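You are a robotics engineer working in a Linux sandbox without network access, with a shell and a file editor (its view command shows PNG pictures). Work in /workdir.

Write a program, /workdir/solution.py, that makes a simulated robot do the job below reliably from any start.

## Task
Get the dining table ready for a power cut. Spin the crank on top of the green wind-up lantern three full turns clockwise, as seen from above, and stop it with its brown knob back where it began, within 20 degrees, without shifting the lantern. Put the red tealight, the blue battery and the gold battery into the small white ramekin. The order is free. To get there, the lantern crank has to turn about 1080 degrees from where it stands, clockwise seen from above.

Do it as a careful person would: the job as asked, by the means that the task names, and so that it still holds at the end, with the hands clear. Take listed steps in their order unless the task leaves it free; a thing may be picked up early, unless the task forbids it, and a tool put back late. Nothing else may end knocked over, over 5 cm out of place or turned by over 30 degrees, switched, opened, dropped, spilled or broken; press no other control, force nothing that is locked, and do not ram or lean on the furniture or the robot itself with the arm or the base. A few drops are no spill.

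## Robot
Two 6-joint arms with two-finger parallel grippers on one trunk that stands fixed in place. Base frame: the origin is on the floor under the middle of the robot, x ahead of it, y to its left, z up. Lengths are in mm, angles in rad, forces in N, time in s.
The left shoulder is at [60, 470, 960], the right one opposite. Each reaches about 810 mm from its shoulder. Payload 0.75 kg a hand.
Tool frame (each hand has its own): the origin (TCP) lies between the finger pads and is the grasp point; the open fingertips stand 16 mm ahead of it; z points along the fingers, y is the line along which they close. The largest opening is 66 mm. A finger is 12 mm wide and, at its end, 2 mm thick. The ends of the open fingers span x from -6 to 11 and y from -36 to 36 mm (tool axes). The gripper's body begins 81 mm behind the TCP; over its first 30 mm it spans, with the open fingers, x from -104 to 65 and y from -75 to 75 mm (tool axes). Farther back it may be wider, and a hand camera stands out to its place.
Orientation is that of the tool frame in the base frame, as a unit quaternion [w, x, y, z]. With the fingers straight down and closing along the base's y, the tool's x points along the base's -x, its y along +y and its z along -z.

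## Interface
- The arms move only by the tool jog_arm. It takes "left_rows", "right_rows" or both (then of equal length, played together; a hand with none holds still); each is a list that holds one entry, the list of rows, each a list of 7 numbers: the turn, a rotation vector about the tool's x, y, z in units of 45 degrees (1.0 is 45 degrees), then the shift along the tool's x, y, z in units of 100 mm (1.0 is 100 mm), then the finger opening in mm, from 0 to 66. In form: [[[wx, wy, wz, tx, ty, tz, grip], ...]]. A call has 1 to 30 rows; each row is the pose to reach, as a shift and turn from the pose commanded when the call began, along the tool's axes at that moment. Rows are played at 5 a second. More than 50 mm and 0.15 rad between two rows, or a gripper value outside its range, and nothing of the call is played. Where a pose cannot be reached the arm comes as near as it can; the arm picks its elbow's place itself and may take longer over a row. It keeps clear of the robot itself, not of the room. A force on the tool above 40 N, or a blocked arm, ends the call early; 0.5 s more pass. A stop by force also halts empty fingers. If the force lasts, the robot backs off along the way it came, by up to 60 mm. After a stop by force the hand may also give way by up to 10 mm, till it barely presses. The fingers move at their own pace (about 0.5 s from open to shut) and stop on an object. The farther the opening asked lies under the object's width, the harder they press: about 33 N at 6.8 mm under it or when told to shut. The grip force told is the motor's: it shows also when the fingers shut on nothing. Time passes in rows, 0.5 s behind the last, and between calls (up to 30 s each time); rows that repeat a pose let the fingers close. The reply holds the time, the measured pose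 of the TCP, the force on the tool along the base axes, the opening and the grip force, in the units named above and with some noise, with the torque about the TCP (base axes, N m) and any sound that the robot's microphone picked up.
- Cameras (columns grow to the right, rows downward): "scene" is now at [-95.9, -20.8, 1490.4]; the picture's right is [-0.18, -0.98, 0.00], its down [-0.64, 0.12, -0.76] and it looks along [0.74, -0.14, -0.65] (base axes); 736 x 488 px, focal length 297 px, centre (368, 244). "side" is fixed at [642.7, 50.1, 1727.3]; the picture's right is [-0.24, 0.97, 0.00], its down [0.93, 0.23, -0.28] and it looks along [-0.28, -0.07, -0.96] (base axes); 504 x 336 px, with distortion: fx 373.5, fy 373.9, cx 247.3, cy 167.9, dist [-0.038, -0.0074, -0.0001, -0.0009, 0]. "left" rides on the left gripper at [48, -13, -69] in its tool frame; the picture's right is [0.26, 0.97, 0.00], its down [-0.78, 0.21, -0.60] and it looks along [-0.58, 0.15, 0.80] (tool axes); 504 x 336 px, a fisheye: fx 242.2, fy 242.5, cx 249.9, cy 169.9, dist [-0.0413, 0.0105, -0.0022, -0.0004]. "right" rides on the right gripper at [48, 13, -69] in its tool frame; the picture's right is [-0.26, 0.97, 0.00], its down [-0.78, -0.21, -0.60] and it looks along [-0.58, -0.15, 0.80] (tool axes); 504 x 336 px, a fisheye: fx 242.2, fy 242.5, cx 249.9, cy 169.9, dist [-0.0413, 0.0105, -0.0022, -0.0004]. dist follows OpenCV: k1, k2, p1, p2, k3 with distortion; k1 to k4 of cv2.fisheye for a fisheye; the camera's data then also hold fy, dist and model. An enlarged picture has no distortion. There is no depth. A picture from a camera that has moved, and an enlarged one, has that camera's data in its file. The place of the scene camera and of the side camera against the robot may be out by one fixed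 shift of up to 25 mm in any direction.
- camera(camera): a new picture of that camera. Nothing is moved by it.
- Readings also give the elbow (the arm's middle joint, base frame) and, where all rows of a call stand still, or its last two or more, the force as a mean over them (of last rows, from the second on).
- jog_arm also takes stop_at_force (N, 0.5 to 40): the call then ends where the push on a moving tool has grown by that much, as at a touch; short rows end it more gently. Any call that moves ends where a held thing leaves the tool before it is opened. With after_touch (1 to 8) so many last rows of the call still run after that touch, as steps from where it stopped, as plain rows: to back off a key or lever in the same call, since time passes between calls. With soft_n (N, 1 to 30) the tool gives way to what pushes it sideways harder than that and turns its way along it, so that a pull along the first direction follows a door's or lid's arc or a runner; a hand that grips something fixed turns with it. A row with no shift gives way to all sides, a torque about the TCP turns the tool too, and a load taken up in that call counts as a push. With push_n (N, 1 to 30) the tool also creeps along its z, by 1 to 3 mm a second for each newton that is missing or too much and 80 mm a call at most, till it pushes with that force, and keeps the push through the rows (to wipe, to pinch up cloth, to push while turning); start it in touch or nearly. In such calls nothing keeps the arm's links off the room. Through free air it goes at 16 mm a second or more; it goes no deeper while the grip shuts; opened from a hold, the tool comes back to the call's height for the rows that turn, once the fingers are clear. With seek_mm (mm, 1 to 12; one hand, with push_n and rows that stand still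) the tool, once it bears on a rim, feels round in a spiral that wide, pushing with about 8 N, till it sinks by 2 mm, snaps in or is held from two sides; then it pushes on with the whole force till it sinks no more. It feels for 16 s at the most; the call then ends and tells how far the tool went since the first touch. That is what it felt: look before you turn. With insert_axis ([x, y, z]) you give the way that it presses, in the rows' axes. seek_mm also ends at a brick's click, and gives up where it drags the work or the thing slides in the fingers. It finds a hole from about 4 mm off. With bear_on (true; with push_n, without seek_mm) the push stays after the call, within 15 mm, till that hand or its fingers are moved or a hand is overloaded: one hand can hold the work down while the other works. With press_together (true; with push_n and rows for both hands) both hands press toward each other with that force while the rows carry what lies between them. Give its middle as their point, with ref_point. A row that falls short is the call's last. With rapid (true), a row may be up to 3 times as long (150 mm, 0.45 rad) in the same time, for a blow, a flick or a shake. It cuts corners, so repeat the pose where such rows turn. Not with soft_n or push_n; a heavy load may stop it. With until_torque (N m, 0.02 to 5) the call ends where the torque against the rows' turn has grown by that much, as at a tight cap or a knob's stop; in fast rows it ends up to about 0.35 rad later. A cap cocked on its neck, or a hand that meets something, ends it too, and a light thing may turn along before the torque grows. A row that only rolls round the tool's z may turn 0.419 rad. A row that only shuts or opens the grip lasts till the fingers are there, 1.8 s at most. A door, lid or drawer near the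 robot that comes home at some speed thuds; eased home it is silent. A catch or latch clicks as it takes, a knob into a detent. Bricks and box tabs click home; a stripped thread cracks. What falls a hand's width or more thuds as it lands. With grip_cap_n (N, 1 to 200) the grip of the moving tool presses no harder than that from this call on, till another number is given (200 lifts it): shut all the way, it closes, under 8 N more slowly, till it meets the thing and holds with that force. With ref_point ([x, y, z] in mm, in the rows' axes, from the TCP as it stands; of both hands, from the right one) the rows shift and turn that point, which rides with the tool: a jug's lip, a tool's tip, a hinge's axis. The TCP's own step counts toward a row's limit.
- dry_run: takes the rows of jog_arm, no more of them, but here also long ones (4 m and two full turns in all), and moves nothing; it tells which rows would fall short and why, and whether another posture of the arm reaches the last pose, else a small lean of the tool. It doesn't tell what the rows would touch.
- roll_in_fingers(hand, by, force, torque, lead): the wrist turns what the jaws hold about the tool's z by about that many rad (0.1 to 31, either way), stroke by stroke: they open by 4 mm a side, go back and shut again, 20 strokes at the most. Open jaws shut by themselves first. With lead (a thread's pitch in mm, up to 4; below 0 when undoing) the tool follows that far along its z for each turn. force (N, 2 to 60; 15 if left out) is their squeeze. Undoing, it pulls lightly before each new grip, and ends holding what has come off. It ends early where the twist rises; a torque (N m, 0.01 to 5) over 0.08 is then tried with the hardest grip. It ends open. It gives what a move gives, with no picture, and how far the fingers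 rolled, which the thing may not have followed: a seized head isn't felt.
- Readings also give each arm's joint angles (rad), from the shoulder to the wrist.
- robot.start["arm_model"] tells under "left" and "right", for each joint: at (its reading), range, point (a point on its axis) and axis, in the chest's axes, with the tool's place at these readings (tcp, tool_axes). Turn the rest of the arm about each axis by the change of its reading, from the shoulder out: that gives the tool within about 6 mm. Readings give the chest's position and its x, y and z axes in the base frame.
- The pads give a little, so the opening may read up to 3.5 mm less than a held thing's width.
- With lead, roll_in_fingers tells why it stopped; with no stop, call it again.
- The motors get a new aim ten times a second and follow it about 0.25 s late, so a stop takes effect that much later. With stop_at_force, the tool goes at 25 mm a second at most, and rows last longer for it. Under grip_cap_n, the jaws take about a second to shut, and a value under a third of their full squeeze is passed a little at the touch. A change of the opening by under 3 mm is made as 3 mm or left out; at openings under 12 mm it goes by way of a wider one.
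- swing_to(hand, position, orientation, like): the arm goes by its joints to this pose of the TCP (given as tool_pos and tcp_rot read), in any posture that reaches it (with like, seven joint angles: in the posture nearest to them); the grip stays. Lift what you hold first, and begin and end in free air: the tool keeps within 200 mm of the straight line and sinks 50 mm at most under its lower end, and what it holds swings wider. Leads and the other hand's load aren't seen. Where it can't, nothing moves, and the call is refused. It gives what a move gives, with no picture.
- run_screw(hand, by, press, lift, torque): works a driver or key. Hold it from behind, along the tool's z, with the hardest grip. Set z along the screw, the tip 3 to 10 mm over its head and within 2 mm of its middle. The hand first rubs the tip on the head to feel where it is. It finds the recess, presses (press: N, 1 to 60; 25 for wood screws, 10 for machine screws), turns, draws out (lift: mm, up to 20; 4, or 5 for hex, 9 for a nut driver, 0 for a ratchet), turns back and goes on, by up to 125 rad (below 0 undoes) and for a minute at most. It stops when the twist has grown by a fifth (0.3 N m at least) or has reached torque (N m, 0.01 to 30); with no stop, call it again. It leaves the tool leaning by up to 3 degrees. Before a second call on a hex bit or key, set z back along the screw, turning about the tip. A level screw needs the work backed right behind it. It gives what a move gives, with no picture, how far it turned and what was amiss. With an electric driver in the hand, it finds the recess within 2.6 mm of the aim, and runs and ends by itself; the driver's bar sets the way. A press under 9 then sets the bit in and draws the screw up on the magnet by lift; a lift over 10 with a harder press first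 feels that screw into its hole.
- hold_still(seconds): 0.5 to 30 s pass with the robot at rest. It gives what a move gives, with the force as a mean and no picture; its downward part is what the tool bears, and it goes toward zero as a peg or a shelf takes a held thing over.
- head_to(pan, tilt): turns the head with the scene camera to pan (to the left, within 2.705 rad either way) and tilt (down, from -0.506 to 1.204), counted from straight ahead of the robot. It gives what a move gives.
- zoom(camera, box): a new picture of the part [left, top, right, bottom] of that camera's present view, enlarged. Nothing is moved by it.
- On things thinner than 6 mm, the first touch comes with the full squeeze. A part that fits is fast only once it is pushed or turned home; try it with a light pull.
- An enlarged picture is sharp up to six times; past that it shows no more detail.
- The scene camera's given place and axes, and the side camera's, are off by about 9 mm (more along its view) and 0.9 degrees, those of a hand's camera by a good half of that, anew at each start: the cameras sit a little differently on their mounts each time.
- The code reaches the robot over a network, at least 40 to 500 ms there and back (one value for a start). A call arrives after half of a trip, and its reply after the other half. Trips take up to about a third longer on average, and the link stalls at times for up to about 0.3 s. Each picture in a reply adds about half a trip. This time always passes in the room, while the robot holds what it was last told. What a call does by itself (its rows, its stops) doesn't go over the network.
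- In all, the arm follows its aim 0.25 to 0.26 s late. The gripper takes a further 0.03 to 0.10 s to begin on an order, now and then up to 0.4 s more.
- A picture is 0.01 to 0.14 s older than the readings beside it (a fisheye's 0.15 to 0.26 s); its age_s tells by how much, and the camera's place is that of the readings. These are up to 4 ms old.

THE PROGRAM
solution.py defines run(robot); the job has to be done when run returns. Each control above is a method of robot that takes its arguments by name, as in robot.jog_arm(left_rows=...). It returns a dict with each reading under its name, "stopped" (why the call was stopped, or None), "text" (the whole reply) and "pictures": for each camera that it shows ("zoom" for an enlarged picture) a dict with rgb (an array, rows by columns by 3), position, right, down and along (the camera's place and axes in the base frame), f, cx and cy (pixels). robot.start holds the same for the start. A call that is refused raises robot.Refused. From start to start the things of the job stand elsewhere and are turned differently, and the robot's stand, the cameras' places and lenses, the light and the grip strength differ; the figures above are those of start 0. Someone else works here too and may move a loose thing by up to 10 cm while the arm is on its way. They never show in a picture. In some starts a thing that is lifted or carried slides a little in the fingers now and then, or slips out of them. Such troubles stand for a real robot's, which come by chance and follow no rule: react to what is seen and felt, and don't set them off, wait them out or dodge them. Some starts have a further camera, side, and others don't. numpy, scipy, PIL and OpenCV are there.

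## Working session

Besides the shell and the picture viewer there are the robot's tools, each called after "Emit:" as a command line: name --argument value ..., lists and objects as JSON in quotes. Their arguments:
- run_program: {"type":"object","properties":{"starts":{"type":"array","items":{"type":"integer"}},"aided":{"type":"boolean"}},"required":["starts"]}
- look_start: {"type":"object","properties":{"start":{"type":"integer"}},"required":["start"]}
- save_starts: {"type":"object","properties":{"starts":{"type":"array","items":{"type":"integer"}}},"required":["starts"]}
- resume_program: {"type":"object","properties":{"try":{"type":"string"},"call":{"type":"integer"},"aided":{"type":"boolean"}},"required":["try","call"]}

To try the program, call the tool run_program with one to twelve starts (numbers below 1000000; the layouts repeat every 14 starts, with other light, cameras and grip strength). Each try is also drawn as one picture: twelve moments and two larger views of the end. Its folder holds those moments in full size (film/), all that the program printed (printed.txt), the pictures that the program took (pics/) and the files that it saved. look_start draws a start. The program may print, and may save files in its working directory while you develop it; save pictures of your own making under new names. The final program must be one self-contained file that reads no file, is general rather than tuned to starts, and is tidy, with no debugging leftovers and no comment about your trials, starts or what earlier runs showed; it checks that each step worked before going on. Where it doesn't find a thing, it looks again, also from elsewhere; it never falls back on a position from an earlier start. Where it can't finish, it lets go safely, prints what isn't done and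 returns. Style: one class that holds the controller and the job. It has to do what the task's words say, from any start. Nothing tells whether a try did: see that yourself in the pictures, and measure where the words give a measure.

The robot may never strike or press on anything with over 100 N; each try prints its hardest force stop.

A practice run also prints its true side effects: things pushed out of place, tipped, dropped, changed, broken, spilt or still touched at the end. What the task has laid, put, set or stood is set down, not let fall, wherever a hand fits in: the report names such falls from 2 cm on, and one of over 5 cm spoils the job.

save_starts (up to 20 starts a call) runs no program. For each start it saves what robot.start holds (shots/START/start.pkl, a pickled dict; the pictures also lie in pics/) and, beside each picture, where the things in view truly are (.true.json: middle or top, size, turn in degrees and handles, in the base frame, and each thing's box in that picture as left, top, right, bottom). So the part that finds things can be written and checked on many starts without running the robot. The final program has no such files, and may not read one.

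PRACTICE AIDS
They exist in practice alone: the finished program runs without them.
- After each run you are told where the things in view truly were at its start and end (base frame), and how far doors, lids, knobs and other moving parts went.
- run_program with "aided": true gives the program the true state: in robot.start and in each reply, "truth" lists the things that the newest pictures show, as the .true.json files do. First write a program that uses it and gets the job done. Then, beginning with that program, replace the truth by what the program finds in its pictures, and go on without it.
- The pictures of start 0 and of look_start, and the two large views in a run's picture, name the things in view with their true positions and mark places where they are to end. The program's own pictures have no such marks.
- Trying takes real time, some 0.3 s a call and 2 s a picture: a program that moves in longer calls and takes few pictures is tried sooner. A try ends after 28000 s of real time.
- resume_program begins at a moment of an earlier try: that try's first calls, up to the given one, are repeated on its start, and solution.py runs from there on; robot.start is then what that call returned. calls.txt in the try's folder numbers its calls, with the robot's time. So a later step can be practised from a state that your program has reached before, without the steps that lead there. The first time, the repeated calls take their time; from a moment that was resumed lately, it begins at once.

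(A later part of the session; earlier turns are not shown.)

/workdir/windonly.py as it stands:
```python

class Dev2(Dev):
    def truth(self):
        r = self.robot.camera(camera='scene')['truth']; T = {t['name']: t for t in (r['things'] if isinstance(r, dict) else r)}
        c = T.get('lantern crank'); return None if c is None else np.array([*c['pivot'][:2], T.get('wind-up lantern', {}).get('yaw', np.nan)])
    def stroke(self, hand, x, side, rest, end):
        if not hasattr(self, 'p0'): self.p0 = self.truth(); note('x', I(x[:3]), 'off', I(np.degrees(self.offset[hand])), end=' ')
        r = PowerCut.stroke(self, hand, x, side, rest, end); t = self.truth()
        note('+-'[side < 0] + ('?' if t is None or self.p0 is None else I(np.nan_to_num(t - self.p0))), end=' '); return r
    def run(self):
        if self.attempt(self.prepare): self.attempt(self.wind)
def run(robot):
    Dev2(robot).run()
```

```bash
cd /workdir; sed -n 900,1320p main.py
```

```text
        """The cost and the orientation of the best grasp. It leans about as the arm will have to at the ramekin.
        In a tight place it may meet a battery askew, or at worst brush a light thing aside."""
        def gap_with(give):
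            opening = THINGS[name]["width"] + GRASP_PLAY
            return min(self.clearance(hand, q, apart_from=name, give=give, opening=opening) for q in postures)

        far = norm(self.where["ramekin"][:2] - self.shoulder[hand][:2])
        release = np.arcsin(np.clip((far - 575) / self.links[2], 0, 0.5))
        lean = release * (0.7 if name in BATTERIES else 0.9) + 0.1 * (self.tries // 2)
        if name in BATTERIES:
            yaws, rolls = x[5] + np.array([0, 180, -20, 20, 160, 200]), range(-28, 29, 4)
        else:
            yaws, rolls = range(0, 360, 10), (-7, 0, 7)
        best = np.inf, None
        for R, pitch, roll in tool_frames(yaws, range(-45, 51, 5), rolls):
            askew = name in BATTERIES and abs(R[:, 1] @ axes_of(x)[:, 0]) > 0.1
            cost = 30 * (pitch - lean) ** 2 + 80 * roll ** 2 + 35 * release ** 2 + 25 * askew
            if cost > best[0] or (GRIPPER_BODY - self.grasp_point(name, R)).dot(R[2]).min() < 0:
                continue
            postures = [self.joints(hand, x[:3] - s * R[:, 2], R, 588) for s in (9, 50, 95)]
            if any(q is None for q in postures):
                continue
            gap = gap_with(0)
            cost += 0.4 * postures[0][5] ** 2 + 0.03 * max(22 - gap, 0) ** 2 + self.strain(hand, x[:3] - 9 * R[:, 2], R)
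            cost += 50 * (gap <= 2)
            if cost < best[0] and gap_with(15) > 2:
                best = cost, R
        return best

    def hand_for(self, name):
        return min(HANDS, key=lambda hand: self.plan_grasp(hand, name, self.where[name])[0])

    def close_in(self, hand, name, x):
        """Brings the open fingers just above the thing, following it if it is moved. Gives its pose and the tool's."""
        near, evidence = False, 0
        for _ in range(8):
            if near:
                self.move(hand, x[:3] - R @ (2, 0, 38), R)
            else:
                R = self.plan_grasp(hand, name, x)[1]
                if R is None:
                    raise RuntimeError(f"the {hand} hand finds no grasp on the {name}")
                self.travel(hand, self.joints(hand, x[:3] - 95 * R[:, 2], R))
            seen, pic = self.see(hand, name, x, 12 if near else 30)
            if seen is None and near and self.tries > 2:
                return x, R
            if seen is None:
                raise RuntimeError(f"the {name} isn't where it was")
            level = self.table_for[hand] + THINGS[name]["height"]
            seen = at_height(pic, seen, level + np.clip(0.35 * (seen[2] - level), -3, 6))
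            twist = wrapped(seen[5] - x[5], 180) if name in BATTERIES else 0
            if name in BATTERIES and abs(wrapped(seen[5] - x[5])) > 90:
                seen = reversed_battery(seen)
            moved = norm(seen[:3] - x[:3]) > (10 if near else 25) or abs(twist) > 15
            if name in BATTERIES:
                evidence = bare_end_evidence(pic, seen) + (0 if moved else evidence)
                if evidence < 0:
                    seen, evidence = reversed_battery(seen), -evidence
            x = self.where[name] = seen
            R = rot_z(np.radians(twist)) @ R
            if near and not moved:
                return x, R
            near = not moved
        raise RuntimeError(f"the {name} doesn't stay in its place")

    def holds(self, hand, name):
        return -5 < self.now[hand + "_width"] - THINGS[name]["width"] < 3

    def pick(self, hand, name):
        self.set_grip(hand, THINGS[name]["width"] + GRASP_PLAY)
        x, R = self.close_in(hand, name, self.where[name])
        middle = self.grasp_point(name, R)
        self.move(hand, x[:3] - R @ (middle + 14 * UP), R, within=2)
        p = self.touch_down(hand, x[:3] - R @ middle, R)
        if name in BATTERIES:                                       # the fingers turn it square to their closing line
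            x = np.r_[x[:5], x[5] + wrapped(np.degrees(np.arctan2(R[1, 1], R[0, 1])) + 90 - x[5], 180)]
        self.held = dict(hand=hand, name=name, middle=middle, axes=R.T @ axes_of(x), source=(p, R))
        del self.where[name]
        self.lifted.add(name)
        self.set_grip(hand, 0)
        if not self.holds(hand, name):
            raise RuntimeError(f"the fingers missed the {name}")
        self.move(hand, p + LIFT * unit(UP - R[:, 2]), R)

    def check_load(self, hand):
        """Makes sure that the thing is still held, and sees how it sits in the fingers."""
        held = self.held
        pic = self.look_at_fingers(hand)
        if not self.holds(hand, held["name"]):
            raise RuntimeError(f"the {held['name']} has slipped")
        x = fit_mark(pic, held["name"], np.r_[held["middle"], 0, 0, 0], (6, 0.5, 2, 1, 5, 1), held["axes"], slide=14)
        if x is not None:
            held.update(middle=x[:3], axes=axes_of(x) @ held["axes"])

    def ramekin_relief(self):
        """The heights, from the rim, that hand and load must stay above: a 1 mm grid about the ramekin's middle."""
        grid = np.stack(np.mgrid[-100:101, -100:101], -1)
        relief = np.interp(norm(grid, axis=-1) + 3, (RAMEKIN_FLOOR - 1, RAMEKIN_MOUTH), (-RAMEKIN_DEPTH, 2))
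        for name, x in self.contents.items():
            along, across = np.moveaxis(np.abs((grid - x[:2]) @ rot_z(np.radians(x[5]))[:2, :2]), -1, 0)
            if self.held["name"] not in BATTERIES:
                covered, top = True, 7.3
            elif name in BATTERIES:
                # A battery rolls aside when its flank is touched, so only its ridge counts.
                covered, top = (along < 26) & (across < 4), 7
            else:
                covered, top = np.hypot(along, across) < 20, 7.5
            relief = np.where(covered, np.maximum(relief, x[2] + top), relief)
        return relief

    def misplacement(self, spots, length):
        """A cost for each spot in the ramekin: the batteries belong side by side, and the tealight on both."""
        across, others = unit(np.cross(UP, length))[:2], list(self.contents.values())
        if self.held["name"] not in BATTERIES:
            return 0.2 * norm(spots - np.mean([x[:2] for x in others] or 0, 0), axis=1) ** 2
        if not others:
            return 0.2 * (np.abs(spots @ across) - 13) ** 2
        askew = wrapped(np.degrees(np.arctan2(length[1], length[0])) - others[0][5], 180)
        return 0.02 * askew ** 2 + 0.2 * np.maximum(15 - np.abs((spots - others[0][:2]) @ across), 0) ** 2

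    def plan_release(self, hand):
        """The pose of the tool that brings the load lowest into the ramekin, level and clear of the wall."""
        name, middle, axes = (self.held[k] for k in ("name", "middle", "axes"))
        rim, relief, now = self.where["ramekin"][:3], self.ramekin_relief(), self.posture(hand)
        points = np.vstack([self.load(), finger_points(THINGS[name]["width"] + 6)]) - middle
        spots = np.array([s for s in itertools.product(range(-15, 16, 3), repeat=2) if norm(s) < 16])
        best = np.inf, None, None
        for R, pitch, roll in tool_frames(range(0, 360, 10), range(-35, 41, 5), range(-28, 29, 7)):
            slope = np.degrees(abs(np.arcsin(R[2] @ axes[:, 0])) if name in BATTERIES
                               else np.arccos(min(R[2] @ axes[:, 2], 1)))
            if slope > 30 or self.joints(hand, rim - 25 * UP - R @ middle, R, 595) is None:
                continue
            around = points @ R.T
            cells = np.clip(np.round(spots[:, None] + around[:, :2]).astype(int) + 100, 0, 200)
            heights = (relief[cells[..., 0], cells[..., 1]] - around[:, 2]).max(1) + 2
            leaning = 0.01 * slope ** 2 + 4 * (pitch ** 2 + roll ** 2)
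            costs = heights + leaning + self.misplacement(spots, R @ axes[:, 0])
            k = costs.argmin()
            p = rim + np.r_[spots[k], heights[k]] - R @ middle
            cost = costs[k] + self.strain(hand, p, R)
            postures = [self.joints(hand, at, R, 586) for at in (p, self.above_rim(p, R))] if cost < best[0] else [None]
            if all(q is not None for q in postures):
                gap = self.clearance(hand, postures[0], apart_from="ramekin")
                cost += 1.5 * norm((postures[0] - now)[3:]) + 0.03 * max(25 - gap, 0) ** 2
                if cost < best[0]:
                    best = cost, p, R
        if best[1] is None:
            raise RuntimeError(f"the {hand} hand doesn't reach into the ramekin")
        return best[1:]

    def above_rim(self, p, R):
        """The place on the way to a release from which the load clears the rim."""
        way = unit(UP - R[:, 2])
        lowest = p[2] + (np.vstack([self.load(), finger_points(self.grip[self.held["hand"]])]) @ R[2]).min()
        return p + way * (self.where["ramekin"][2] + 18 - lowest) / way[2]

    def place(self, hand):
        """Sets the load down in the ramekin. Gives its pose, from the middle of the rim."""
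        p, R = self.plan_release(hand)
        for _ in range(4):
            above, turned = self.above_rim(p, R), R
            self.travel(hand, self.joints(hand, above, R))
            self.see_ramekin(hand)
            self.check_load(hand)
            p, R = self.plan_release(hand)
            if norm(self.above_rim(p, R) - self.pose(hand)[0]) < 25 and norm(rotvec(R.T @ turned)) < 0.4:
                break
        else:
            raise RuntimeError("the ramekin doesn't stay in its place")
        above = self.above_rim(p, R)
        self.move(hand, above, R, within=2)
        self.lower(hand, p, R)
        length = R @ self.held["axes"][:, 0]
        middle = p + R @ self.held["middle"] - self.where["ramekin"][:3]
        self.let_go()
        self.move(hand, above, R, step=8)
        return np.r_[middle, 0, 0, np.degrees(np.arctan2(length[1], length[0]))]

    def let_go(self):
        (hand, name), self.held = (self.held["hand"], self.held["name"]), None
        self.set_grip(hand, np.clip(self.now[hand + "_width"], THINGS[name]["width"], 60) + 6)

    def nudge_in(self, hand, point):
        """Pushes what lies on the ramekin's rim at that point inwards, with the shut fingers."""
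        rim = self.where["ramekin"][:3]
        tips = [rim + r * unit((point - rim) * (1, 1, 0)) + h * UP for r, h in ((72, 45), (72, 5), (28, 5), (28, 45))]
        self.set_grip(hand, 0)
        frames = tool_frames(self.bearing(hand, rim) + np.array([0, 40, -40, 80, -80]), range(0, 46, 9), (0, 12, -12))
        for R, _, _ in sorted(frames, key=lambda frame: frame[0][2, 2]):
            postures = [self.joints(hand, tip - 16 * R[:, 2], R, 586) for tip in tips]
            if all(q is not None and self.clearance(hand, q, apart_from="ramekin") > 12 for q in postures):
                self.travel(hand, postures[0])
                for tip in tips[1:]:
                    self.move(hand, tip - 16 * R[:, 2], R, step=5)
                return

    def inspect(self, hand, name, expected):
        """Looks into the ramekin and notes how the contents lie. Tells whether the thing shows there."""
        self.set_grip(hand, CRANK_OPENING)
        self.hover(hand, self.where["ramekin"][:3], 75)
        rim = np.r_[self.see_ramekin(hand)[:3], 0, 0, 0]
        for other, x in {**self.contents, name: expected}.items():
            if other in BATTERIES:
                x = np.r_[x[:2], THINGS[other]["height"] - RAMEKIN_DEPTH, x[3:]]
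            seen, pic = self.see(hand, other, rim + x, 25)
            mouth, top = (area_of(pic, [ring], rim) for ring in (lathe((RAMEKIN_MOUTH, 0)), THINGS["ramekin"]["mark"]))
            shown = colour_of(other, pic)[0] & top
            if (shown & ~mouth).sum() > 40 * pixels_per_mm(pic, rim[:3]) ** 2:
                self.where.pop(other, None)
                self.contents.pop(other, None)
                self.nudge_in(hand, on_level(pic, np.argwhere(shown)[:, ::-1], rim[2] + 10).mean(0))
                raise RuntimeError(f"the {other} lay on the rim")
            if seen is not None and self.in_ramekin(seen):
                seen = at_height(pic, seen, (rim + x)[2])
                ways = (seen, reversed_battery(seen)) if other in BATTERIES else (seen,)
                self.contents[other] = min(ways, key=lambda way: norm((way - rim)[:2])) - rim
            elif shown.sum() > 100 * pixels_per_mm(pic, (rim + x)[:3]) ** 2:
                self.contents[other] = x
        self.park(hand)
        return name in self.contents

    def put_away(self, name):
        self.survey()
        self.contents.pop(name, None)
        if name in self.lifted or name not in self.where:
            if self.inspect(self.nearer_hand(self.where["ramekin"]), name, np.array([0, 0, -20, 0, 0, 0])):
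                self.where.pop(name, None)
                return
        if name not in self.where:
            self.search(name)
        hand = self.hand_for(name)
        self.pick(hand, name)
        laid = self.place(hand)
        if not self.inspect(hand, name, laid):
            self.survey()
            if name in self.where:
                raise RuntimeError(f"the {name} lies outside the ramekin")
            self.contents[name] = laid
            print(f"The {name} was set down in the ramekin and isn't seen outside, but its colour doesn't show inside.")

    # ------------------------------------------------------------ winding the lantern

    def knob_posture(self, hand, x, stance, rise=0.0):
        """A stance is the knob's angle, the hand's yaw, and the knob's place ahead of and left of the fingertips."""
        angle, yaw, ahead, left = stance
        heading = np.radians(self.bearing(hand, x) + yaw)
        knob = placed(np.array([CRANK, 0, 46 + rise]), np.r_[x[:3], 0, 0, angle])
        return self.level_posture(hand, knob - rot_z(heading) @ (ahead, left, 0), heading)

    def stance(self, hand, x, angle, side, press):
        """The stance nearest to that of STROKES which the arm reaches, with the finger that far into the knob."""
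        def made(yaw, ahead):
            beside = np.sqrt(KNOB_RADIUS ** 2 - ahead ** 2) if ahead > 0 else KNOB_RADIUS + 0.085 * ahead
            left = beside - CRANK_OPENING / 2 - press * np.cos(np.radians(yaw)) ** 2
            return np.array([angle, side * yaw, ahead, side * left])

        def reached(yaw, ahead):
            q = self.knob_posture(hand, x, made(yaw, ahead))
            return q is not None and q[2] > 0.6

        course = wrapped(side * (angle - 90 - self.bearing(hand, x)) - 90) + 90
        courses, yaws, aheads = STROKES[side]
        wanted, ahead = np.interp(course, courses, yaws), np.interp(course, courses, aheads)
        while ahead < -4 and not reached(0, ahead):
            ahead += 1
        if reached(wanted, ahead):
            return made(wanted, ahead)
        yaw = 0.0
        for step in wanted / 2 ** np.arange(1, 8):
            if reached(yaw + step, ahead):
                yaw += step
        return made(yaw, ahead)

    def stroke(self, hand, x, side, rest, end):
        """Pushes the knob round to the angle end with the inside of one finger. Gives the new stance of rest."""
        def between(a, b, rise):
            n = int(np.abs((b - a) / (6, 4, 6, 9)).max()) + 1
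            return [self.knob_posture(hand, x, s, rise) for s in np.linspace(a, b, n + 1)[1:]]

        angles = np.linspace(x[5] + 2, end, int(abs(x[5] + 2 - end) / 6) + 2)
        pushes = [self.stance(hand, x, angle, side, 4) for angle in angles]
        behind, off = self.stance(hand, x, x[5] + 8, side, -8), self.stance(hand, x, end, side, -14)
        after = np.array([end, -12, -6, 0])
        # The finger sinks a little as it pushes, so that its friction presses the lantern down.
        path = [self.knob_posture(hand, x, s, rise) for s, rise in zip(pushes, np.linspace(5, -2, len(pushes)))]
        self.follow(hand, between(rest, behind, 5) + path + between(pushes[-1], off, -2) + between(off, after, -2))
        return after

    def measure_lantern(self, hand):
        """Views the lantern from three sides, which also calibrates the arm for the postures of the winding."""
        x = self.where["lantern"]
        for k, (yaw, back, up) in enumerate(((15, 110, 85), (35, 50, 90), (-35, 50, 90))):
            heading = np.radians(self.bearing(hand, x) + yaw * (1 - 0.08 * self.tries))
            tips = x[:3] + rot_z(heading) @ (-back - 3 * self.tries, 0, up + 3 * self.tries)
            self.travel(hand, self.level_posture(hand, tips, heading))
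            seen = self.see_lantern(hand, x, 25 if k else 45, 40 if k else 180)
            if seen is None:
                raise RuntimeError(f"the {hand} hand doesn't see the lantern")
            x = self.where["lantern"] = self.calibrate_arm(hand, seen, same_place=k > 0)
        if self.knob is None:
            self.knob, self.knob_goal = x[5], x[5] - WINDING
        self.knob += wrapped(x[5] - self.knob)
        return np.r_[x[:5], self.knob]

    def wind(self):
        self.find_lantern()
        hand = self.nearer_hand(self.where["lantern"])
        self.set_grip(hand, CRANK_OPENING)
        x = self.measure_lantern(hand)
        rest = np.array([x[5], 15, -10, 0])
        self.travel(hand, self.knob_posture(hand, x, rest, 45))
        self.follow(hand, [self.knob_posture(hand, x, rest, rise) for rise in (36, 27, 18, 9, 2)])
        last = {side: self.knob_goal + 5 for side in STROKES}       # aimed short at first, then by what is missing
        for _ in range(16):
            if x[5] < self.knob_goal + 6:
                break
            phase = (self.bearing(hand, x) + 180 - x[5]) % 360      # 0 with the knob nearest to the shoulder
            side = -1 if 80 <= phase < 260 else 1
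            end = max(x[5] - ((98 if side > 0 else 278) - phase) % 360, last[side])
            self.knob = (x[5] + end) / 2
            rest = self.stroke(hand, x, side, rest, end)
            seen = self.see_lantern(hand, np.r_[x[:5], end], 0, 45, (6, 6, 1.5, 0.3, 0.3, 15))
            if seen is None or abs(seen[5] - end) > 30:
                raise RuntimeError("the knob didn't follow the finger")
            x = np.r_[(x[:2] + seen[:2]) / 2, x[2:5], seen[5]]
            self.knob = x[5]
            if end == last[side]:
                last[side] -= x[5] - self.knob_goal
        self.follow(hand, [self.knob_posture(hand, x, rest, rise) for rise in (9, 18, 27, 36, 45)])
        self.withdraw(hand)
        self.wound = abs(self.knob - self.knob_goal) < 17
        if self.knob > self.knob_goal and not self.wound:
            raise RuntimeError("the crank is short of its three turns")

    # ------------------------------------------------------------ the job

    def prepare(self):
        """Finds the lantern and the ramekin, and brings both arms and the head's camera to agree on the ramekin."""
        for hand in HANDS:
            self.take_control(hand)
            self.park(hand)
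        self.find_lantern()
        self.survey()
        before, by_hand = self.where["ramekin"], []
        for hand in HANDS:
            self.calibrate_camera(hand)
            by_hand.append(self.see_ramekin(hand, 54)[:3])
            self.park(hand)
        self.survey()
        after = self.where["ramekin"]
        if norm(after[:3] - before[:3]) > 10:
            raise RuntimeError("the ramekin has been moved")
        shift = np.mean(by_hand, 0) - after[:3]
        self.camera_shift["scene"] += shift
        self.table += shift[2]
        for x in self.where.values():
            x[:3] += shift

    def recover(self):
        """Sets down what is held where it came from, and parks the arms."""
        for hand in HANDS:
            self.take_control(hand)
        if self.held:
            hand, (p, R) = self.held["hand"], self.held["source"]
            if self.now[hand + "_width"] > 6 and norm(self.pose(hand)[0] - p) > 10:
                self.back_off(hand, 12)
                self.travel(hand, self.joints(hand, p + 64 * unit(UP - R[:, 2]), R))
                self.lower(hand, p, R)
            self.let_go()
        for hand in HANDS:
            self.withdraw(hand)

    def attempt(self, step, *arguments):
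        """Tries a step several times, clearing up after each failure. Tells whether it worked."""
        for self.tries in range(8):
            if not self.tidy or self.knocks > MOST_KNOCKS:
                break
            try:
                step(*arguments)
                return True
            except (RuntimeError, self.robot.Refused) as trouble:
                print("Trouble:", trouble)
            self.tidy = any(self.recovers() for _ in range(5))
        return False

    def recovers(self):
        try:
            self.recover()
            return True
        except (RuntimeError, self.robot.Refused) as trouble:
            print("Trouble while clearing up:", trouble)
            return False

    def fill_order(self):
        """The batteries go below the tealight, and first the one whose arm has to stretch farther to the ramekin."""
        def stretch(name):
            return norm(self.where["ramekin"][:3] - self.shoulder[self.hand_for(name)]) if name in self.where else 0

        return sorted(BATTERIES, key=stretch, reverse=True) + ["red tealight"]

    def check_table(self):
        """Puts away whatever still, or again, lies outside the ramekin."""
        self.survey()
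        for name in LOOSE:
            if name in self.where or name not in self.contents:
                self.put_away(name)

    def run(self):
        if self.attempt(self.prepare):
            for name in self.fill_order():
                self.attempt(self.put_away, name)
            self.attempt(self.wind)
            self.attempt(self.check_table)
        undone = [f"the {name} isn't seen in the ramekin" for name in LOOSE
                  if name in self.where or name not in self.contents]
        undone += [] if self.wound else ["the crank doesn't stand at three full turns"]
        print("Not done: " + "; ".join(undone) if undone else "Done.")


def run(robot):
    PowerCut(robot).run()
```

```bash
cd /workdir; cp main.py tmp/main_v7.py; cat main.py quiet.py windonly.py > solution.py; python -m py_compile solution.py && echo ok
```

```text
ok
```

Emit:
run_program --starts '[910004,910018,910032,910046,910060,910074,910088,910102]' --aided true

```text
start 910004: the program ran to its end; ended at 196 s after 94 calls; force stops 0; side effects: none; picture: runs/051_start910004/film.png
truly, at the start (base frame, mm): lantern crank middle [622.0, -1.0, 944.0], turned to 0.0 degrees (shut 0.0, open 360.0); tealight middle [552.0, 134.0, 767.0], turned 58.0 degrees; ramekin top [474.0, 21.0, 764.0], turned -135.0 degrees; rechargeable battery middle [538.0, -98.0, 767.0], turned -96.0 degrees; rechargeable battery middle [595.0, 263.0, 767.0], turned 80.0 degrees; ramekin middle [474.0, 21.0, 783.0], turned -135.0 degrees; wind-up lantern middle [643.0, 21.0, 835.0], turned -135.0 degrees
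truly, at the end (base frame, mm): lantern crank middle [621.0, 0.0, 944.0], turned to 1081.3 degrees (shut 0.0, open 360.0); tealight middle [552.0, 134.0, 767.0], turned 58.0 degrees; ramekin top [474.0, 21.0, 764.0], turned -135.0 degrees; rechargeable battery middle [538.0, -98.0, 767.0], turned -96.0 degrees; rechargeable battery middle [595.0, 263.0, 767.0], turned 80.0 degrees
truly, parts that move: lantern crank turns from 0 (shut) to 360 (open) degrees: 0 at the start, 0 to 1081.3 on the way, 1081.3 at the end; wallet flap turns from 0 (shut) to 175 (open) degrees: -0 at the start, -0 to -0 on the way, -0 at the end; salt mill top turns from 0 (shut) to 360 (open) degrees: 0 at the start, 0 to 0 on the way, 0 at the end

start 910018: the program ran to its end; ended at 181 s after 94 calls; force stops 0; side effects: none; picture: runs/051_start910018/film.png
truly, at the start (base frame, mm): lantern crank middle [622.0, -1.0, 944.0], turned to 0.0 degrees (shut 0.0, open 360.0); tealight middle [552.0, 134.0, 767.0], turned 58.0 degrees; ramekin top [474.0, 21.0, 764.0], turned -135.0 degrees; rechargeable battery middle [538.0, -98.0, 767.0], turned -96.0 degrees; rechargeable battery middle [595.0, 263.0, 767.0], turned 80.0 degrees; ramekin middle [474.0, 21.0, 783.0], turned -135.0 degrees; wind-up lantern middle [643.0, 21.0, 835.0], turned -135.0 degrees
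truly, at the end (base frame, mm): lantern crank middle [621.0, 0.0, 944.0], turned to 1080.0 degrees (shut 0.0, open 360.0); tealight middle [552.0, 134.0, 767.0], turned 58.0 degrees; ramekin top [474.0, 21.0, 764.0], turned -135.0 degrees; rechargeable battery middle [538.0, -98.0, 767.0], turned -96.0 degrees; rechargeable battery middle [595.0, 263.0, 767.0], turned 80.0 degrees
truly, parts that move: lantern crank turns from 0 (shut) to 360 (open) degrees: 0 at the start, 0 to 1080 on the way, 1080 at the end; salt mill top turns from 0 (shut) to 360 (open) degrees: 0 at the start, 0 to 0 on the way, 0 at the end; wallet flap turns from 0 (shut) to 175 (open) degrees: -0 at the start, -0 to -0 on the way, -0 at the end

start 910032: the program ran to its end; ended at 190 s after 94 calls; force stops 0; side effects: none; picture: runs/051_start910032/film.png
truly, at the start (base frame, mm): lantern crank middle [622.0, -1.0, 944.0], turned to 0.0 degrees (shut 0.0, open 360.0); tealight middle [552.0, 134.0, 767.0], turned 58.0 degrees; ramekin top [474.0, 21.0, 764.0], turned -135.0 degrees; rechargeable battery middle [538.0, -98.0, 767.0], turned -96.0 degrees; rechargeable battery middle [595.0, 263.0, 767.0], turned 80.0 degrees; ramekin middle [474.0, 21.0, 783.0], turned -135.0 degrees; wind-up lantern middle [643.0, 21.0, 835.0], turned -135.0 degrees
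truly, at the end (base frame, mm): lantern crank middle [621.0, -1.0, 944.0], turned to 1078.6 degrees (shut 0.0, open 360.0); tealight middle [552.0, 134.0, 767.0], turned 58.0 degrees; ramekin top [474.0, 21.0, 764.0], turned -135.0 degrees; rechargeable battery middle [538.0, -98.0, 767.0], turned -96.0 degrees; rechargeable battery middle [595.0, 263.0, 767.0], turned 80.0 degrees
truly, parts that move: lantern crank turns from 0 (shut) to 360 (open) degrees: 0 at the start, 0 to 1078.6 on the way, 1078.6 at the end; salt mill top turns from 0 (shut) to 360 (open) degrees: 0 at the start, 0 to 0 on the way, 0 at the end; wallet flap turns from 0 (shut) to 175 (open) degrees: -0 at the start, -0 to -0 on the way, -0 at the end

start 910046: the program ran to its end; ended at 189 s after 94 calls; force stops 0; side effects: none; picture: runs/051_start910046/film.png
truly, at the start (base frame, mm): lantern crank middle [622.0, -1.0, 944.0], turned to 0.0 degrees (shut 0.0, open 360.0); tealight middle [552.0, 134.0, 767.0], turned 58.0 degrees; ramekin top [474.0, 21.0, 764.0], turned -135.0 degrees; rechargeable battery middle [538.0, -98.0, 767.0], turned -96.0 degrees; rechargeable battery middle [595.0, 263.0, 767.0], turned 80.0 degrees; ramekin middle [474.0, 21.0, 783.0], turned -135.0 degrees; wind-up lantern middle [643.0, 21.0, 835.0], turned -135.0 degrees
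truly, at the end (base frame, mm): lantern crank middle [621.0, -1.0, 944.0], turned to 1079.0 degrees (shut 0.0, open 360.0); tealight middle [552.0, 134.0, 767.0], turned 58.0 degrees; ramekin top [474.0, 21.0, 764.0], turned -135.0 degrees; rechargeable battery middle [538.0, -98.0, 767.0], turned -96.0 degrees; rechargeable battery middle [595.0, 263.0, 767.0], turned 80.0 degrees
truly, parts that move: lantern crank turns from 0 (shut) to 360 (open) degrees: 0 at the start, 0 to 1079 on the way, 1079 at the end; salt mill top turns from 0 (shut) to 360 (open) degrees: 0 at the start, 0 to 0 on the way, 0 at the end; wallet flap turns from 0 (shut) to 175 (open) degrees: -0 at the start, -0 to -0 on the way, -0 at the end

start 910060: the program ran to its end; ended at 194 s after 94 calls; force stops 0; side effects: none; picture: runs/051_start910060/film.png
truly, at the start (base frame, mm): lantern crank middle [622.0, -1.0, 944.0], turned to 0.0 degrees (shut 0.0, open 360.0); tealight middle [552.0, 134.0, 767.0], turned 58.0 degrees; ramekin top [474.0, 21.0, 764.0], turned -135.0 degrees; rechargeable battery middle [538.0, -98.0, 767.0], turned -96.0 degrees; rechargeable battery middle [595.0, 263.0, 767.0], turned 80.0 degrees; ramekin middle [474.0, 21.0, 783.0], turned -135.0 degrees; wind-up lantern middle [643.0, 21.0, 835.0], turned -135.0 degrees
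truly, at the end (base frame, mm): lantern crank middle [623.0, -3.0, 944.0], turned to 1072.3 degrees (shut 0.0, open 360.0); tealight middle [552.0, 134.0, 767.0], turned 58.0 degrees; ramekin top [474.0, 21.0, 764.0], turned -135.0 degrees; rechargeable battery middle [538.0, -98.0, 767.0], turned -96.0 degrees; rechargeable battery middle [595.0, 263.0, 767.0], turned 80.0 degrees
truly, parts that move: lantern crank turns from 0 (shut) to 360 (open) degrees: 0 at the start, 0 to 1072.3 on the way, 1072.3 at the end; salt mill top turns from 0 (shut) to 360 (open) degrees: 0 at the start, 0 to 0 on the way, 0 at the end; wallet flap turns from 0 (shut) to 175 (open) degrees: -0 at the start, -0 to -0 on the way, -0 at the end

start 910074: the program ran to its end; ended at 200 s after 94 calls; force stops 0; side effects: none; picture: runs/051_start910074/film.png
truly, at the start (base frame, mm): lantern crank middle [622.0, -1.0, 944.0], turned to 0.0 degrees (shut 0.0, open 360.0); tealight middle [552.0, 134.0, 767.0], turned 58.0 degrees; ramekin top [474.0, 21.0, 764.0], turned -135.0 degrees; rechargeable battery middle [538.0, -98.0, 767.0], turned -96.0 degrees; rechargeable battery middle [595.0, 263.0, 767.0], turned 80.0 degrees; ramekin middle [474.0, 21.0, 783.0], turned -135.0 degrees
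truly, at the end (base frame, mm): lantern crank middle [623.0, -3.0, 944.0], turned to 1074.0 degrees (shut 0.0, open 360.0); tealight middle [552.0, 134.0, 767.0], turned 58.0 degrees; ramekin top [474.0, 21.0, 764.0], turned -135.0 degrees; rechargeable battery middle [538.0, -98.0, 767.0], turned -96.0 degrees; rechargeable battery middle [595.0, 263.0, 767.0], turned 80.0 degrees
truly, parts that move: lantern crank turns from 0 (shut) to 360 (open) degrees: 0 at the start, 0 to 1074 on the way, 1074 at the end; salt mill top turns from 0 (shut) to 360 (open) degrees: 0 at the start, 0 to 0 on the way, 0 at the end; wallet flap turns from 0 (shut) to 175 (open) degrees: -0 at the start, -0 to -0 on the way, -0 at the end

start 910088: the program ran to its end; ended at 192 s after 94 calls; force stops 0; side effects: none; picture: runs/051_start910088/film.png
truly, at the start (base frame, mm): lantern crank middle [622.0, -1.0, 944.0], turned to 0.0 degrees (shut 0.0, open 360.0); tealight middle [552.0, 134.0, 767.0], turned 58.0 degrees; ramekin top [474.0, 21.0, 764.0], turned -135.0 degrees; rechargeable battery middle [538.0, -98.0, 767.0], turned -96.0 degrees; rechargeable battery middle [595.0, 263.0, 767.0], turned 80.0 degrees; ramekin middle [474.0, 21.0, 783.0], turned -135.0 degrees
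truly, at the end (base frame, mm): lantern crank middle [621.0, 0.0, 944.0], turned to 1080.4 degrees (shut 0.0, open 360.0); tealight middle [552.0, 134.0, 767.0], turned 58.0 degrees; ramekin top [474.0, 21.0, 764.0], turned -135.0 degrees; rechargeable battery middle [538.0, -98.0, 767.0], turned -96.0 degrees; rechargeable battery middle [595.0, 263.0, 767.0], turned 80.0 degrees
truly, parts that move: lantern crank turns from 0 (shut) to 360 (open) degrees: 0 at the start, 0 to 1080.4 on the way, 1080.4 at the end; salt mill top turns from 0 (shut) to 360 (open) degrees: 0 at the start, 0 to 0 on the way, 0 at the end; wallet flap turns from 0 (shut) to 175 (open) degrees: -0 at the start, -0 to -0 on the way, -0 at the end

start 910102: the program ran to its end; ended at 178 s after 94 calls; force stops 0; side effects: none; picture: runs/051_start910102/film.png
truly, at the start (base frame, mm): lantern crank middle [622.0, -1.0, 944.0], turned to 0.0 degrees (shut 0.0, open 360.0); tealight middle [552.0, 134.0, 767.0], turned 58.0 degrees; ramekin top [474.0, 21.0, 764.0], turned -135.0 degrees; rechargeable battery middle [538.0, -98.0, 767.0], turned -96.0 degrees; rechargeable battery middle [595.0, 263.0, 767.0], turned 80.0 degrees; ramekin middle [474.0, 21.0, 783.0], turned -135.0 degrees; wind-up lantern middle [643.0, 21.0, 835.0], turned -135.0 degrees
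truly, at the end (base frame, mm): lantern crank middle [623.0, -2.0, 944.0], turned to 1073.3 degrees (shut 0.0, open 360.0); tealight middle [552.0, 134.0, 767.0], turned 58.0 degrees; ramekin top [474.0, 21.0, 764.0], turned -135.0 degrees; rechargeable battery middle [538.0, -98.0, 767.0], turned -96.0 degrees; rechargeable battery middle [595.0, 263.0, 767.0], turned 80.0 degrees
truly, parts that move: lantern crank turns from 0 (shut) to 360 (open) degrees: 0 at the start, 0 to 1073.3 on the way, 1073.3 at the end; salt mill top turns from 0 (shut) to 360 (open) degrees: 0 at the start, 0 to 0 on the way, 0 at the end; wallet flap turns from 0 (shut) to 175 (open) degrees: -0 at the start, -0 to -0 on the way, -0 at the end
```

```bash
cd /workdir; for d in runs/051_*; do echo ${d#*start} $(tail -n +2 $d/notes.txt); done; echo; for d in runs/049_*700606 runs/050_*; do echo $d; cat $d/notes.txt | head -60; done
```

```text
910004 x [643,28,906] off [0,0,0,1,1,0] +[0,0,0] -[0,0,0] +[0,0,0] -[0,0,0] +[0,0,-1] -[0,0,-1] (1084)
910018 x [644,26,906] off [0,0,0,1,1,1] +[0,0,0] -[0,0,0] +[0,0,0] -[0,0,0] +[0,0,0] -[0,0,0] (1081)
910032 x [643,29,904] off [0,0,0,1,1,0] +[0,0,0] -[0,0,0] +[0,0,-1] -[0,0,-1] +[0,0,-1] -[0,0,-1] (1081)
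910046 x [644,28,908] off [0,0,0,1,1,0] +[0,0,0] -[0,0,0] +[0,0,0] -[0,0,0] +[0,0,0] -[0,0,-1] (1082)
910060 x [645,29,907] off [0,0,0,2,1,0] +[0,0,0] -[0,0,-1] +[0,0,-1] -[0,0,-1] +[-1,0,-2] -[-1,0,-2] (1075)
910074 x [645,28,906] off [0,0,0,1,1,1] +[0,0,0] -[0,0,0] +[0,0,0] -[0,0,-1] +[0,0,-1] -[0,0,-1] (1076)
910088 x [645,28,907] off [0,0,0,2,1,0] +[0,0,0] -[0,0,0] +[0,0,0] -[0,0,0] +[0,0,0] -[0,0,0] (1082)
910102 x [645,30,907] off [0,0,0,2,1,0] +[1,0,0] -[0,0,0] +[0,1,-1] -[0,0,-1] +[0,1,-1] -[0,0,-2] (1076)

runs/049_start700606
table [761,760,762] [-2,3] [-1,-1] [-3,3]
blue r n2 [-20,0] td1 F[12,5,10] w13 rel [-6,10,11] [-19,14] in [-8,9,0,-152]
gold l n2 [-5,4] td0 F[-24,8,3] w13 rel [7,-11,11] [0,14] in [-6,9,0,-153] [7,-14,0,389]
red  l n2 [-15,0] td-0 F[-1,-1,8] w36 rel [5,-5,23] [-15,0] in [-6,11,0,207] [7,-14,0,389] [2,-4,22,-13]

side 1 x [646,25,907]
0 ph276 lan [0,0,0] -135.0 miss [-1,1,1] z957 F [-24,5,4]
ph286 lan [0,0,1] -135.0 miss [0,0,1] z957 F [-11,3,3]
ph310 lan [0,0,0] -135.0 miss [0,-1,0] z955 F [30,-8,-7]
ph332 lan [0,0,1] -135.0 miss [-1,-3,-2] z954 F [22,-3,-9]
ph357 lan [0,0,0] -135.0 miss [-1,-3,1] z958 F [-13,-1,9]
ph 20 lan [0,0,0] -135.0 miss [-1,-4,1] z954 F [-20,-7,4]
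ph 45 lan [0,0,0] -135.0 miss [0,-3,0] z951 F [32,8,-8]
ph 70 lan [0,0,1] -135.0 miss [0,-1,0] z950 F [23,7,-8]
ph 91 lan [1,1,1] -135.0 miss [0,-1,1] z950 F [29,9,-8]
ph 95 lan [1,1,0] -135.0 miss [-1,0,-1] z949 F [30,7,-6]
ph 95 lan [1,1,0] -135.0 miss [0,1,-1] z950 F [23,4,-9]

side -1 x [646,25,907]
179 ph 95 lan [1,1,0] -135.0 miss [0,0,-1] z958 F [14,1,-16]
ph 95 lan [1,1,0] -135.0 miss [0,0,0] z958 F [-19,2,6]
ph 95 lan [1,1,0] -135.0 miss [0,1,1] z957 F [-24,4,4]
ph115 lan [1,1,0] -135.0 miss [0,-1,11] z967 F [24,-5,-4]
ph141 lan [1,1,1] -135.0 miss [0,1,9] z964 F [-5,1,-5]
ph164 lan [1,1,0] -135.0 miss [1,0,1] z955 F [-1,0,2]
ph186 lan [1,1,0] -135.0 miss [-1,2,-4] z949 F [10,0,-14]
ph206 lan [0,0,0] -135.0 miss [0,2,1] z953 F [-20,0,8]
ph225 lan [0,0,1] -135.0 miss [1,5,-2] z950 F [21,1,-14]
ph254 lan [0,0,1] -135.0 miss [1,0,1] z952 F [-26,-2,4]
ph284 lan [0,0,1] -135.0 miss [-1,-1,-1] z948 F [33,3,-7]
ph289 lan [0,0,0] -135.0 miss [1,2,0] z950 F [28,4,-7]
ph289 lan [0,0,0] -135.0 miss [0,2,-1] z950 F [24,2,-9]
ph289 lan [0,0,0] -135.0 miss [0,2,-1] z951 F [19,0,-11]

side 1 x [646,26,907]
370 ph289 lan [0,0,0] -135.0 miss [-1,1,2] z960 F [-12,2,10]
ph289 lan [0,0,0] -135.0 miss [-1,1,1] z958 F [-20,3,6]
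ph289 lan [0,0,0] -135.0 miss [-1,1,-1] z955 F [-27,7,5]
ph310 lan [0,0,1] -135.0 miss [-1,2,-4] z951 F [32,-8,-7]
ph330 lan [0,0,1] -135.0 miss [0,-3,-2] z955 F [24,-5,-7]
ph354 lan [0,0,0] -135.0 miss [0,-5,0] z957 F [-12,-2,9]
ph 20 lan [0,0,0] -135.0 miss [0,-4,1] z955 F [-21,-6,4]
ph 47 lan [0,0,0] -135.0 miss [1,-3,2] z953 F [-30,-8,5]
ph 73 lan [0,0,0] -135.0 miss [1,-1,1] z952 F [-30,-8,4]
ph 95 lan [0,0,1] -135.0 miss [0,-1,0] z950 F [15,4,-8]
ph 97 lan [0,0,0] -135.0 miss [0,1,1] z950 F [29,8,-7]
ph 97 lan [0,0,0] -135.0 miss [0,0,-1] z950 F [24,4,-9]

side -1 x [646,26,907]
540 ph 97 lan [0,0,0] -135.0 miss [0,1,0] z958 F [14,2,-16]
ph 97 lan [0,0,0] -135.0 miss [-1,1,1] z959 F [-19,2,6]
ph 97 lan [0,0,0] -135.0 miss [0,1,0] z956 F [-23,5,5]
ph115 lan [1,1,0] -136.0 miss [2,-2,21] z977 F [11,-3,-4]
ph139 lan [1,1,1] -136.0 miss [-1,1,3] z958 F [4,-1,-7]
ph160 lan [1,1,1] -136.0 miss [0,3,3] z957 F [5,-2,-10]
ph189 lan [1,1,0] -136.0 miss [-1,-1,-3] z951 F [13,-1,-14]
ph201 lan [1,1,1] -136.0 miss [0,6,7] z960 F [17,3,-8]
ph225 lan [1,1,0] -136.0 miss [0,5,1] z953 F [20,3,-13]
ph258 lan [1,1,0] -136.0 miss [-1,1,1] z951 F [-23,-3,4]
ph286 lan [1,1,1] -136.0 miss [-2,-1,-2] z947 F [34,4,-8]
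runs/050_start700606
table [759,757,761] [-2,3] [-2,-1] [-3,3]
x [648,23,907] off [0,0,-1,1,2,0] +[0,0,0] -[0,0,-1] +[0,0,-1] -[-1,0,-2] +[-1,0,-2] -[-3,-3,-5] +[-3,-3,-5] +[-3,-3,-5] +[-3,-3,-5] (1077)
runs/050_start900004
table [757,760,755] [-1,2] [-1,1] [-1,0]
x [595,-73,906] off [0,0,0,2,2,0] +[0,0,0] -[0,0,0] +[0,0,-1] -[0,0,-1] +[0,-1,-1] -[0,-1,-1] +[0,-1,-1] (1078)
runs/050_start900018
table [758,760,756] [2,-1] [2,-1] [0,0]
x [598,-72,904] off [0,0,0,2,2,0] +[0,0,0] -[0,0,0] +[0,0,0] -[0,0,-1] +[0,0,-1] -[0,-1,-1] +[0,-1,-1] (1077)
runs/050_start900032
table [758,760,756] [0,2] [0,0] [-2,0]
x [598,-77,905] off [0,0,0,2,2,1] +[0,0,0] -[0,0,0] +[0,0,0] -[0,0,0] +[0,0,0] -[0,0,0] +[0,0,0] +[0,0,0] (1081)
runs/050_start900046
table [758,759,758] [0,-2] [1,-1] [-1,1]
x [595,-77,907] off [0,0,0,2,2,1] +[0,0,0] -[0,0,0] +[0,0,0] -[0,0,0] +[0,0,0] -[0,0,-1] +[0,0,-1] (1077)
runs/050_start900060
table [759,759,758] [0,1] [0,0] [2,-2]
x [598,-75,906] off [0,0,0,2,2,1] +[0,0,0] -[0,0,0] +[0,0,0] -[0,0,-1] +[0,0,-1] -[0,-1,-1] +[0,-1,-1] (1075)
runs/050_start900074
table [758,759,757] [0,1] [-1,2] [1,0]
x [595,-77,905] off [0,0,0,2,2,1] +[0,0,0] -[0,0,0] +[0,0,0] -[0,0,0] +[0,0,-1] -[0,0,-1] +[0,0,-1] (1075)
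runs/050_start900088
table [759,760,759] [0,0] [2,-2] [2,-2]
x [598,-76,906] off [0,0,0,2,2,1] +[0,0,0] -[0,0,0] +[0,0,0] -[0,0,0] +[0,0,0] -[0,0,0] +[0,0,0] +[0,0,0] (1081)
runs/050_start900102
table [756,756,757] [-2,3] [3,0] [3,-2]
x [597,-74,907] off [0,0,0,2,2,1] +[0,0,0] -[0,0,0] +[0,0,0] -[0,0,0] +[0,0,0] -[0,0,-1] +[0,0,-1] (1074)
runs/050_start900116
table [758,759,757] [-1,3] [-1,1] [1,1]
x [598,-75,906] off [0,0,0,2,2,1] +[0,0,0] -[0,0,0] +[0,0,0] -[0,0,0] +[0,0,0] -[0,0,0] +[0,0,0] (1075)
```

```bash
cd /workdir/tmp; cat t44.py; ls ../shots | grep -c .; ls ../shots | grep 700606
```

```text
from cover import *
np.set_printoptions(precision=0,suppress=True,linewidth=220)
P=setup(4)
for lan in ((643,21),(647,23),(608,-14),(573,21)):
    x=np.array([*lan,906,0,0,0.]); h=P.nearer_hand(x); b=P.bearing(h,x); print(lan,h,round(b),round(np.linalg.norm(x[:2]-P.shoulder[h][:2])))
    for side,phases in ((1,range(-84,99,14)),(-1,range(96,279,14))):
        rows=[]
        for ph in phases:
            ang=b+180-ph; s=P.stance(h,x,ang,side,4); course=M.wrapped(ang-90-b)
            ahead=s[2]; tip=np.degrees(np.arcsin(ahead/12)) if ahead>0 else -4.9
            normal=s[1]+side*(90-tip)
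            rows.append((ph,course,s[1],ahead,M.wrapped(normal-course)*side))
        print(side,'phase/course/yaw/ahead/misalign'); print(np.array(rows).T[[0,2,3,4]])
61
700606
```

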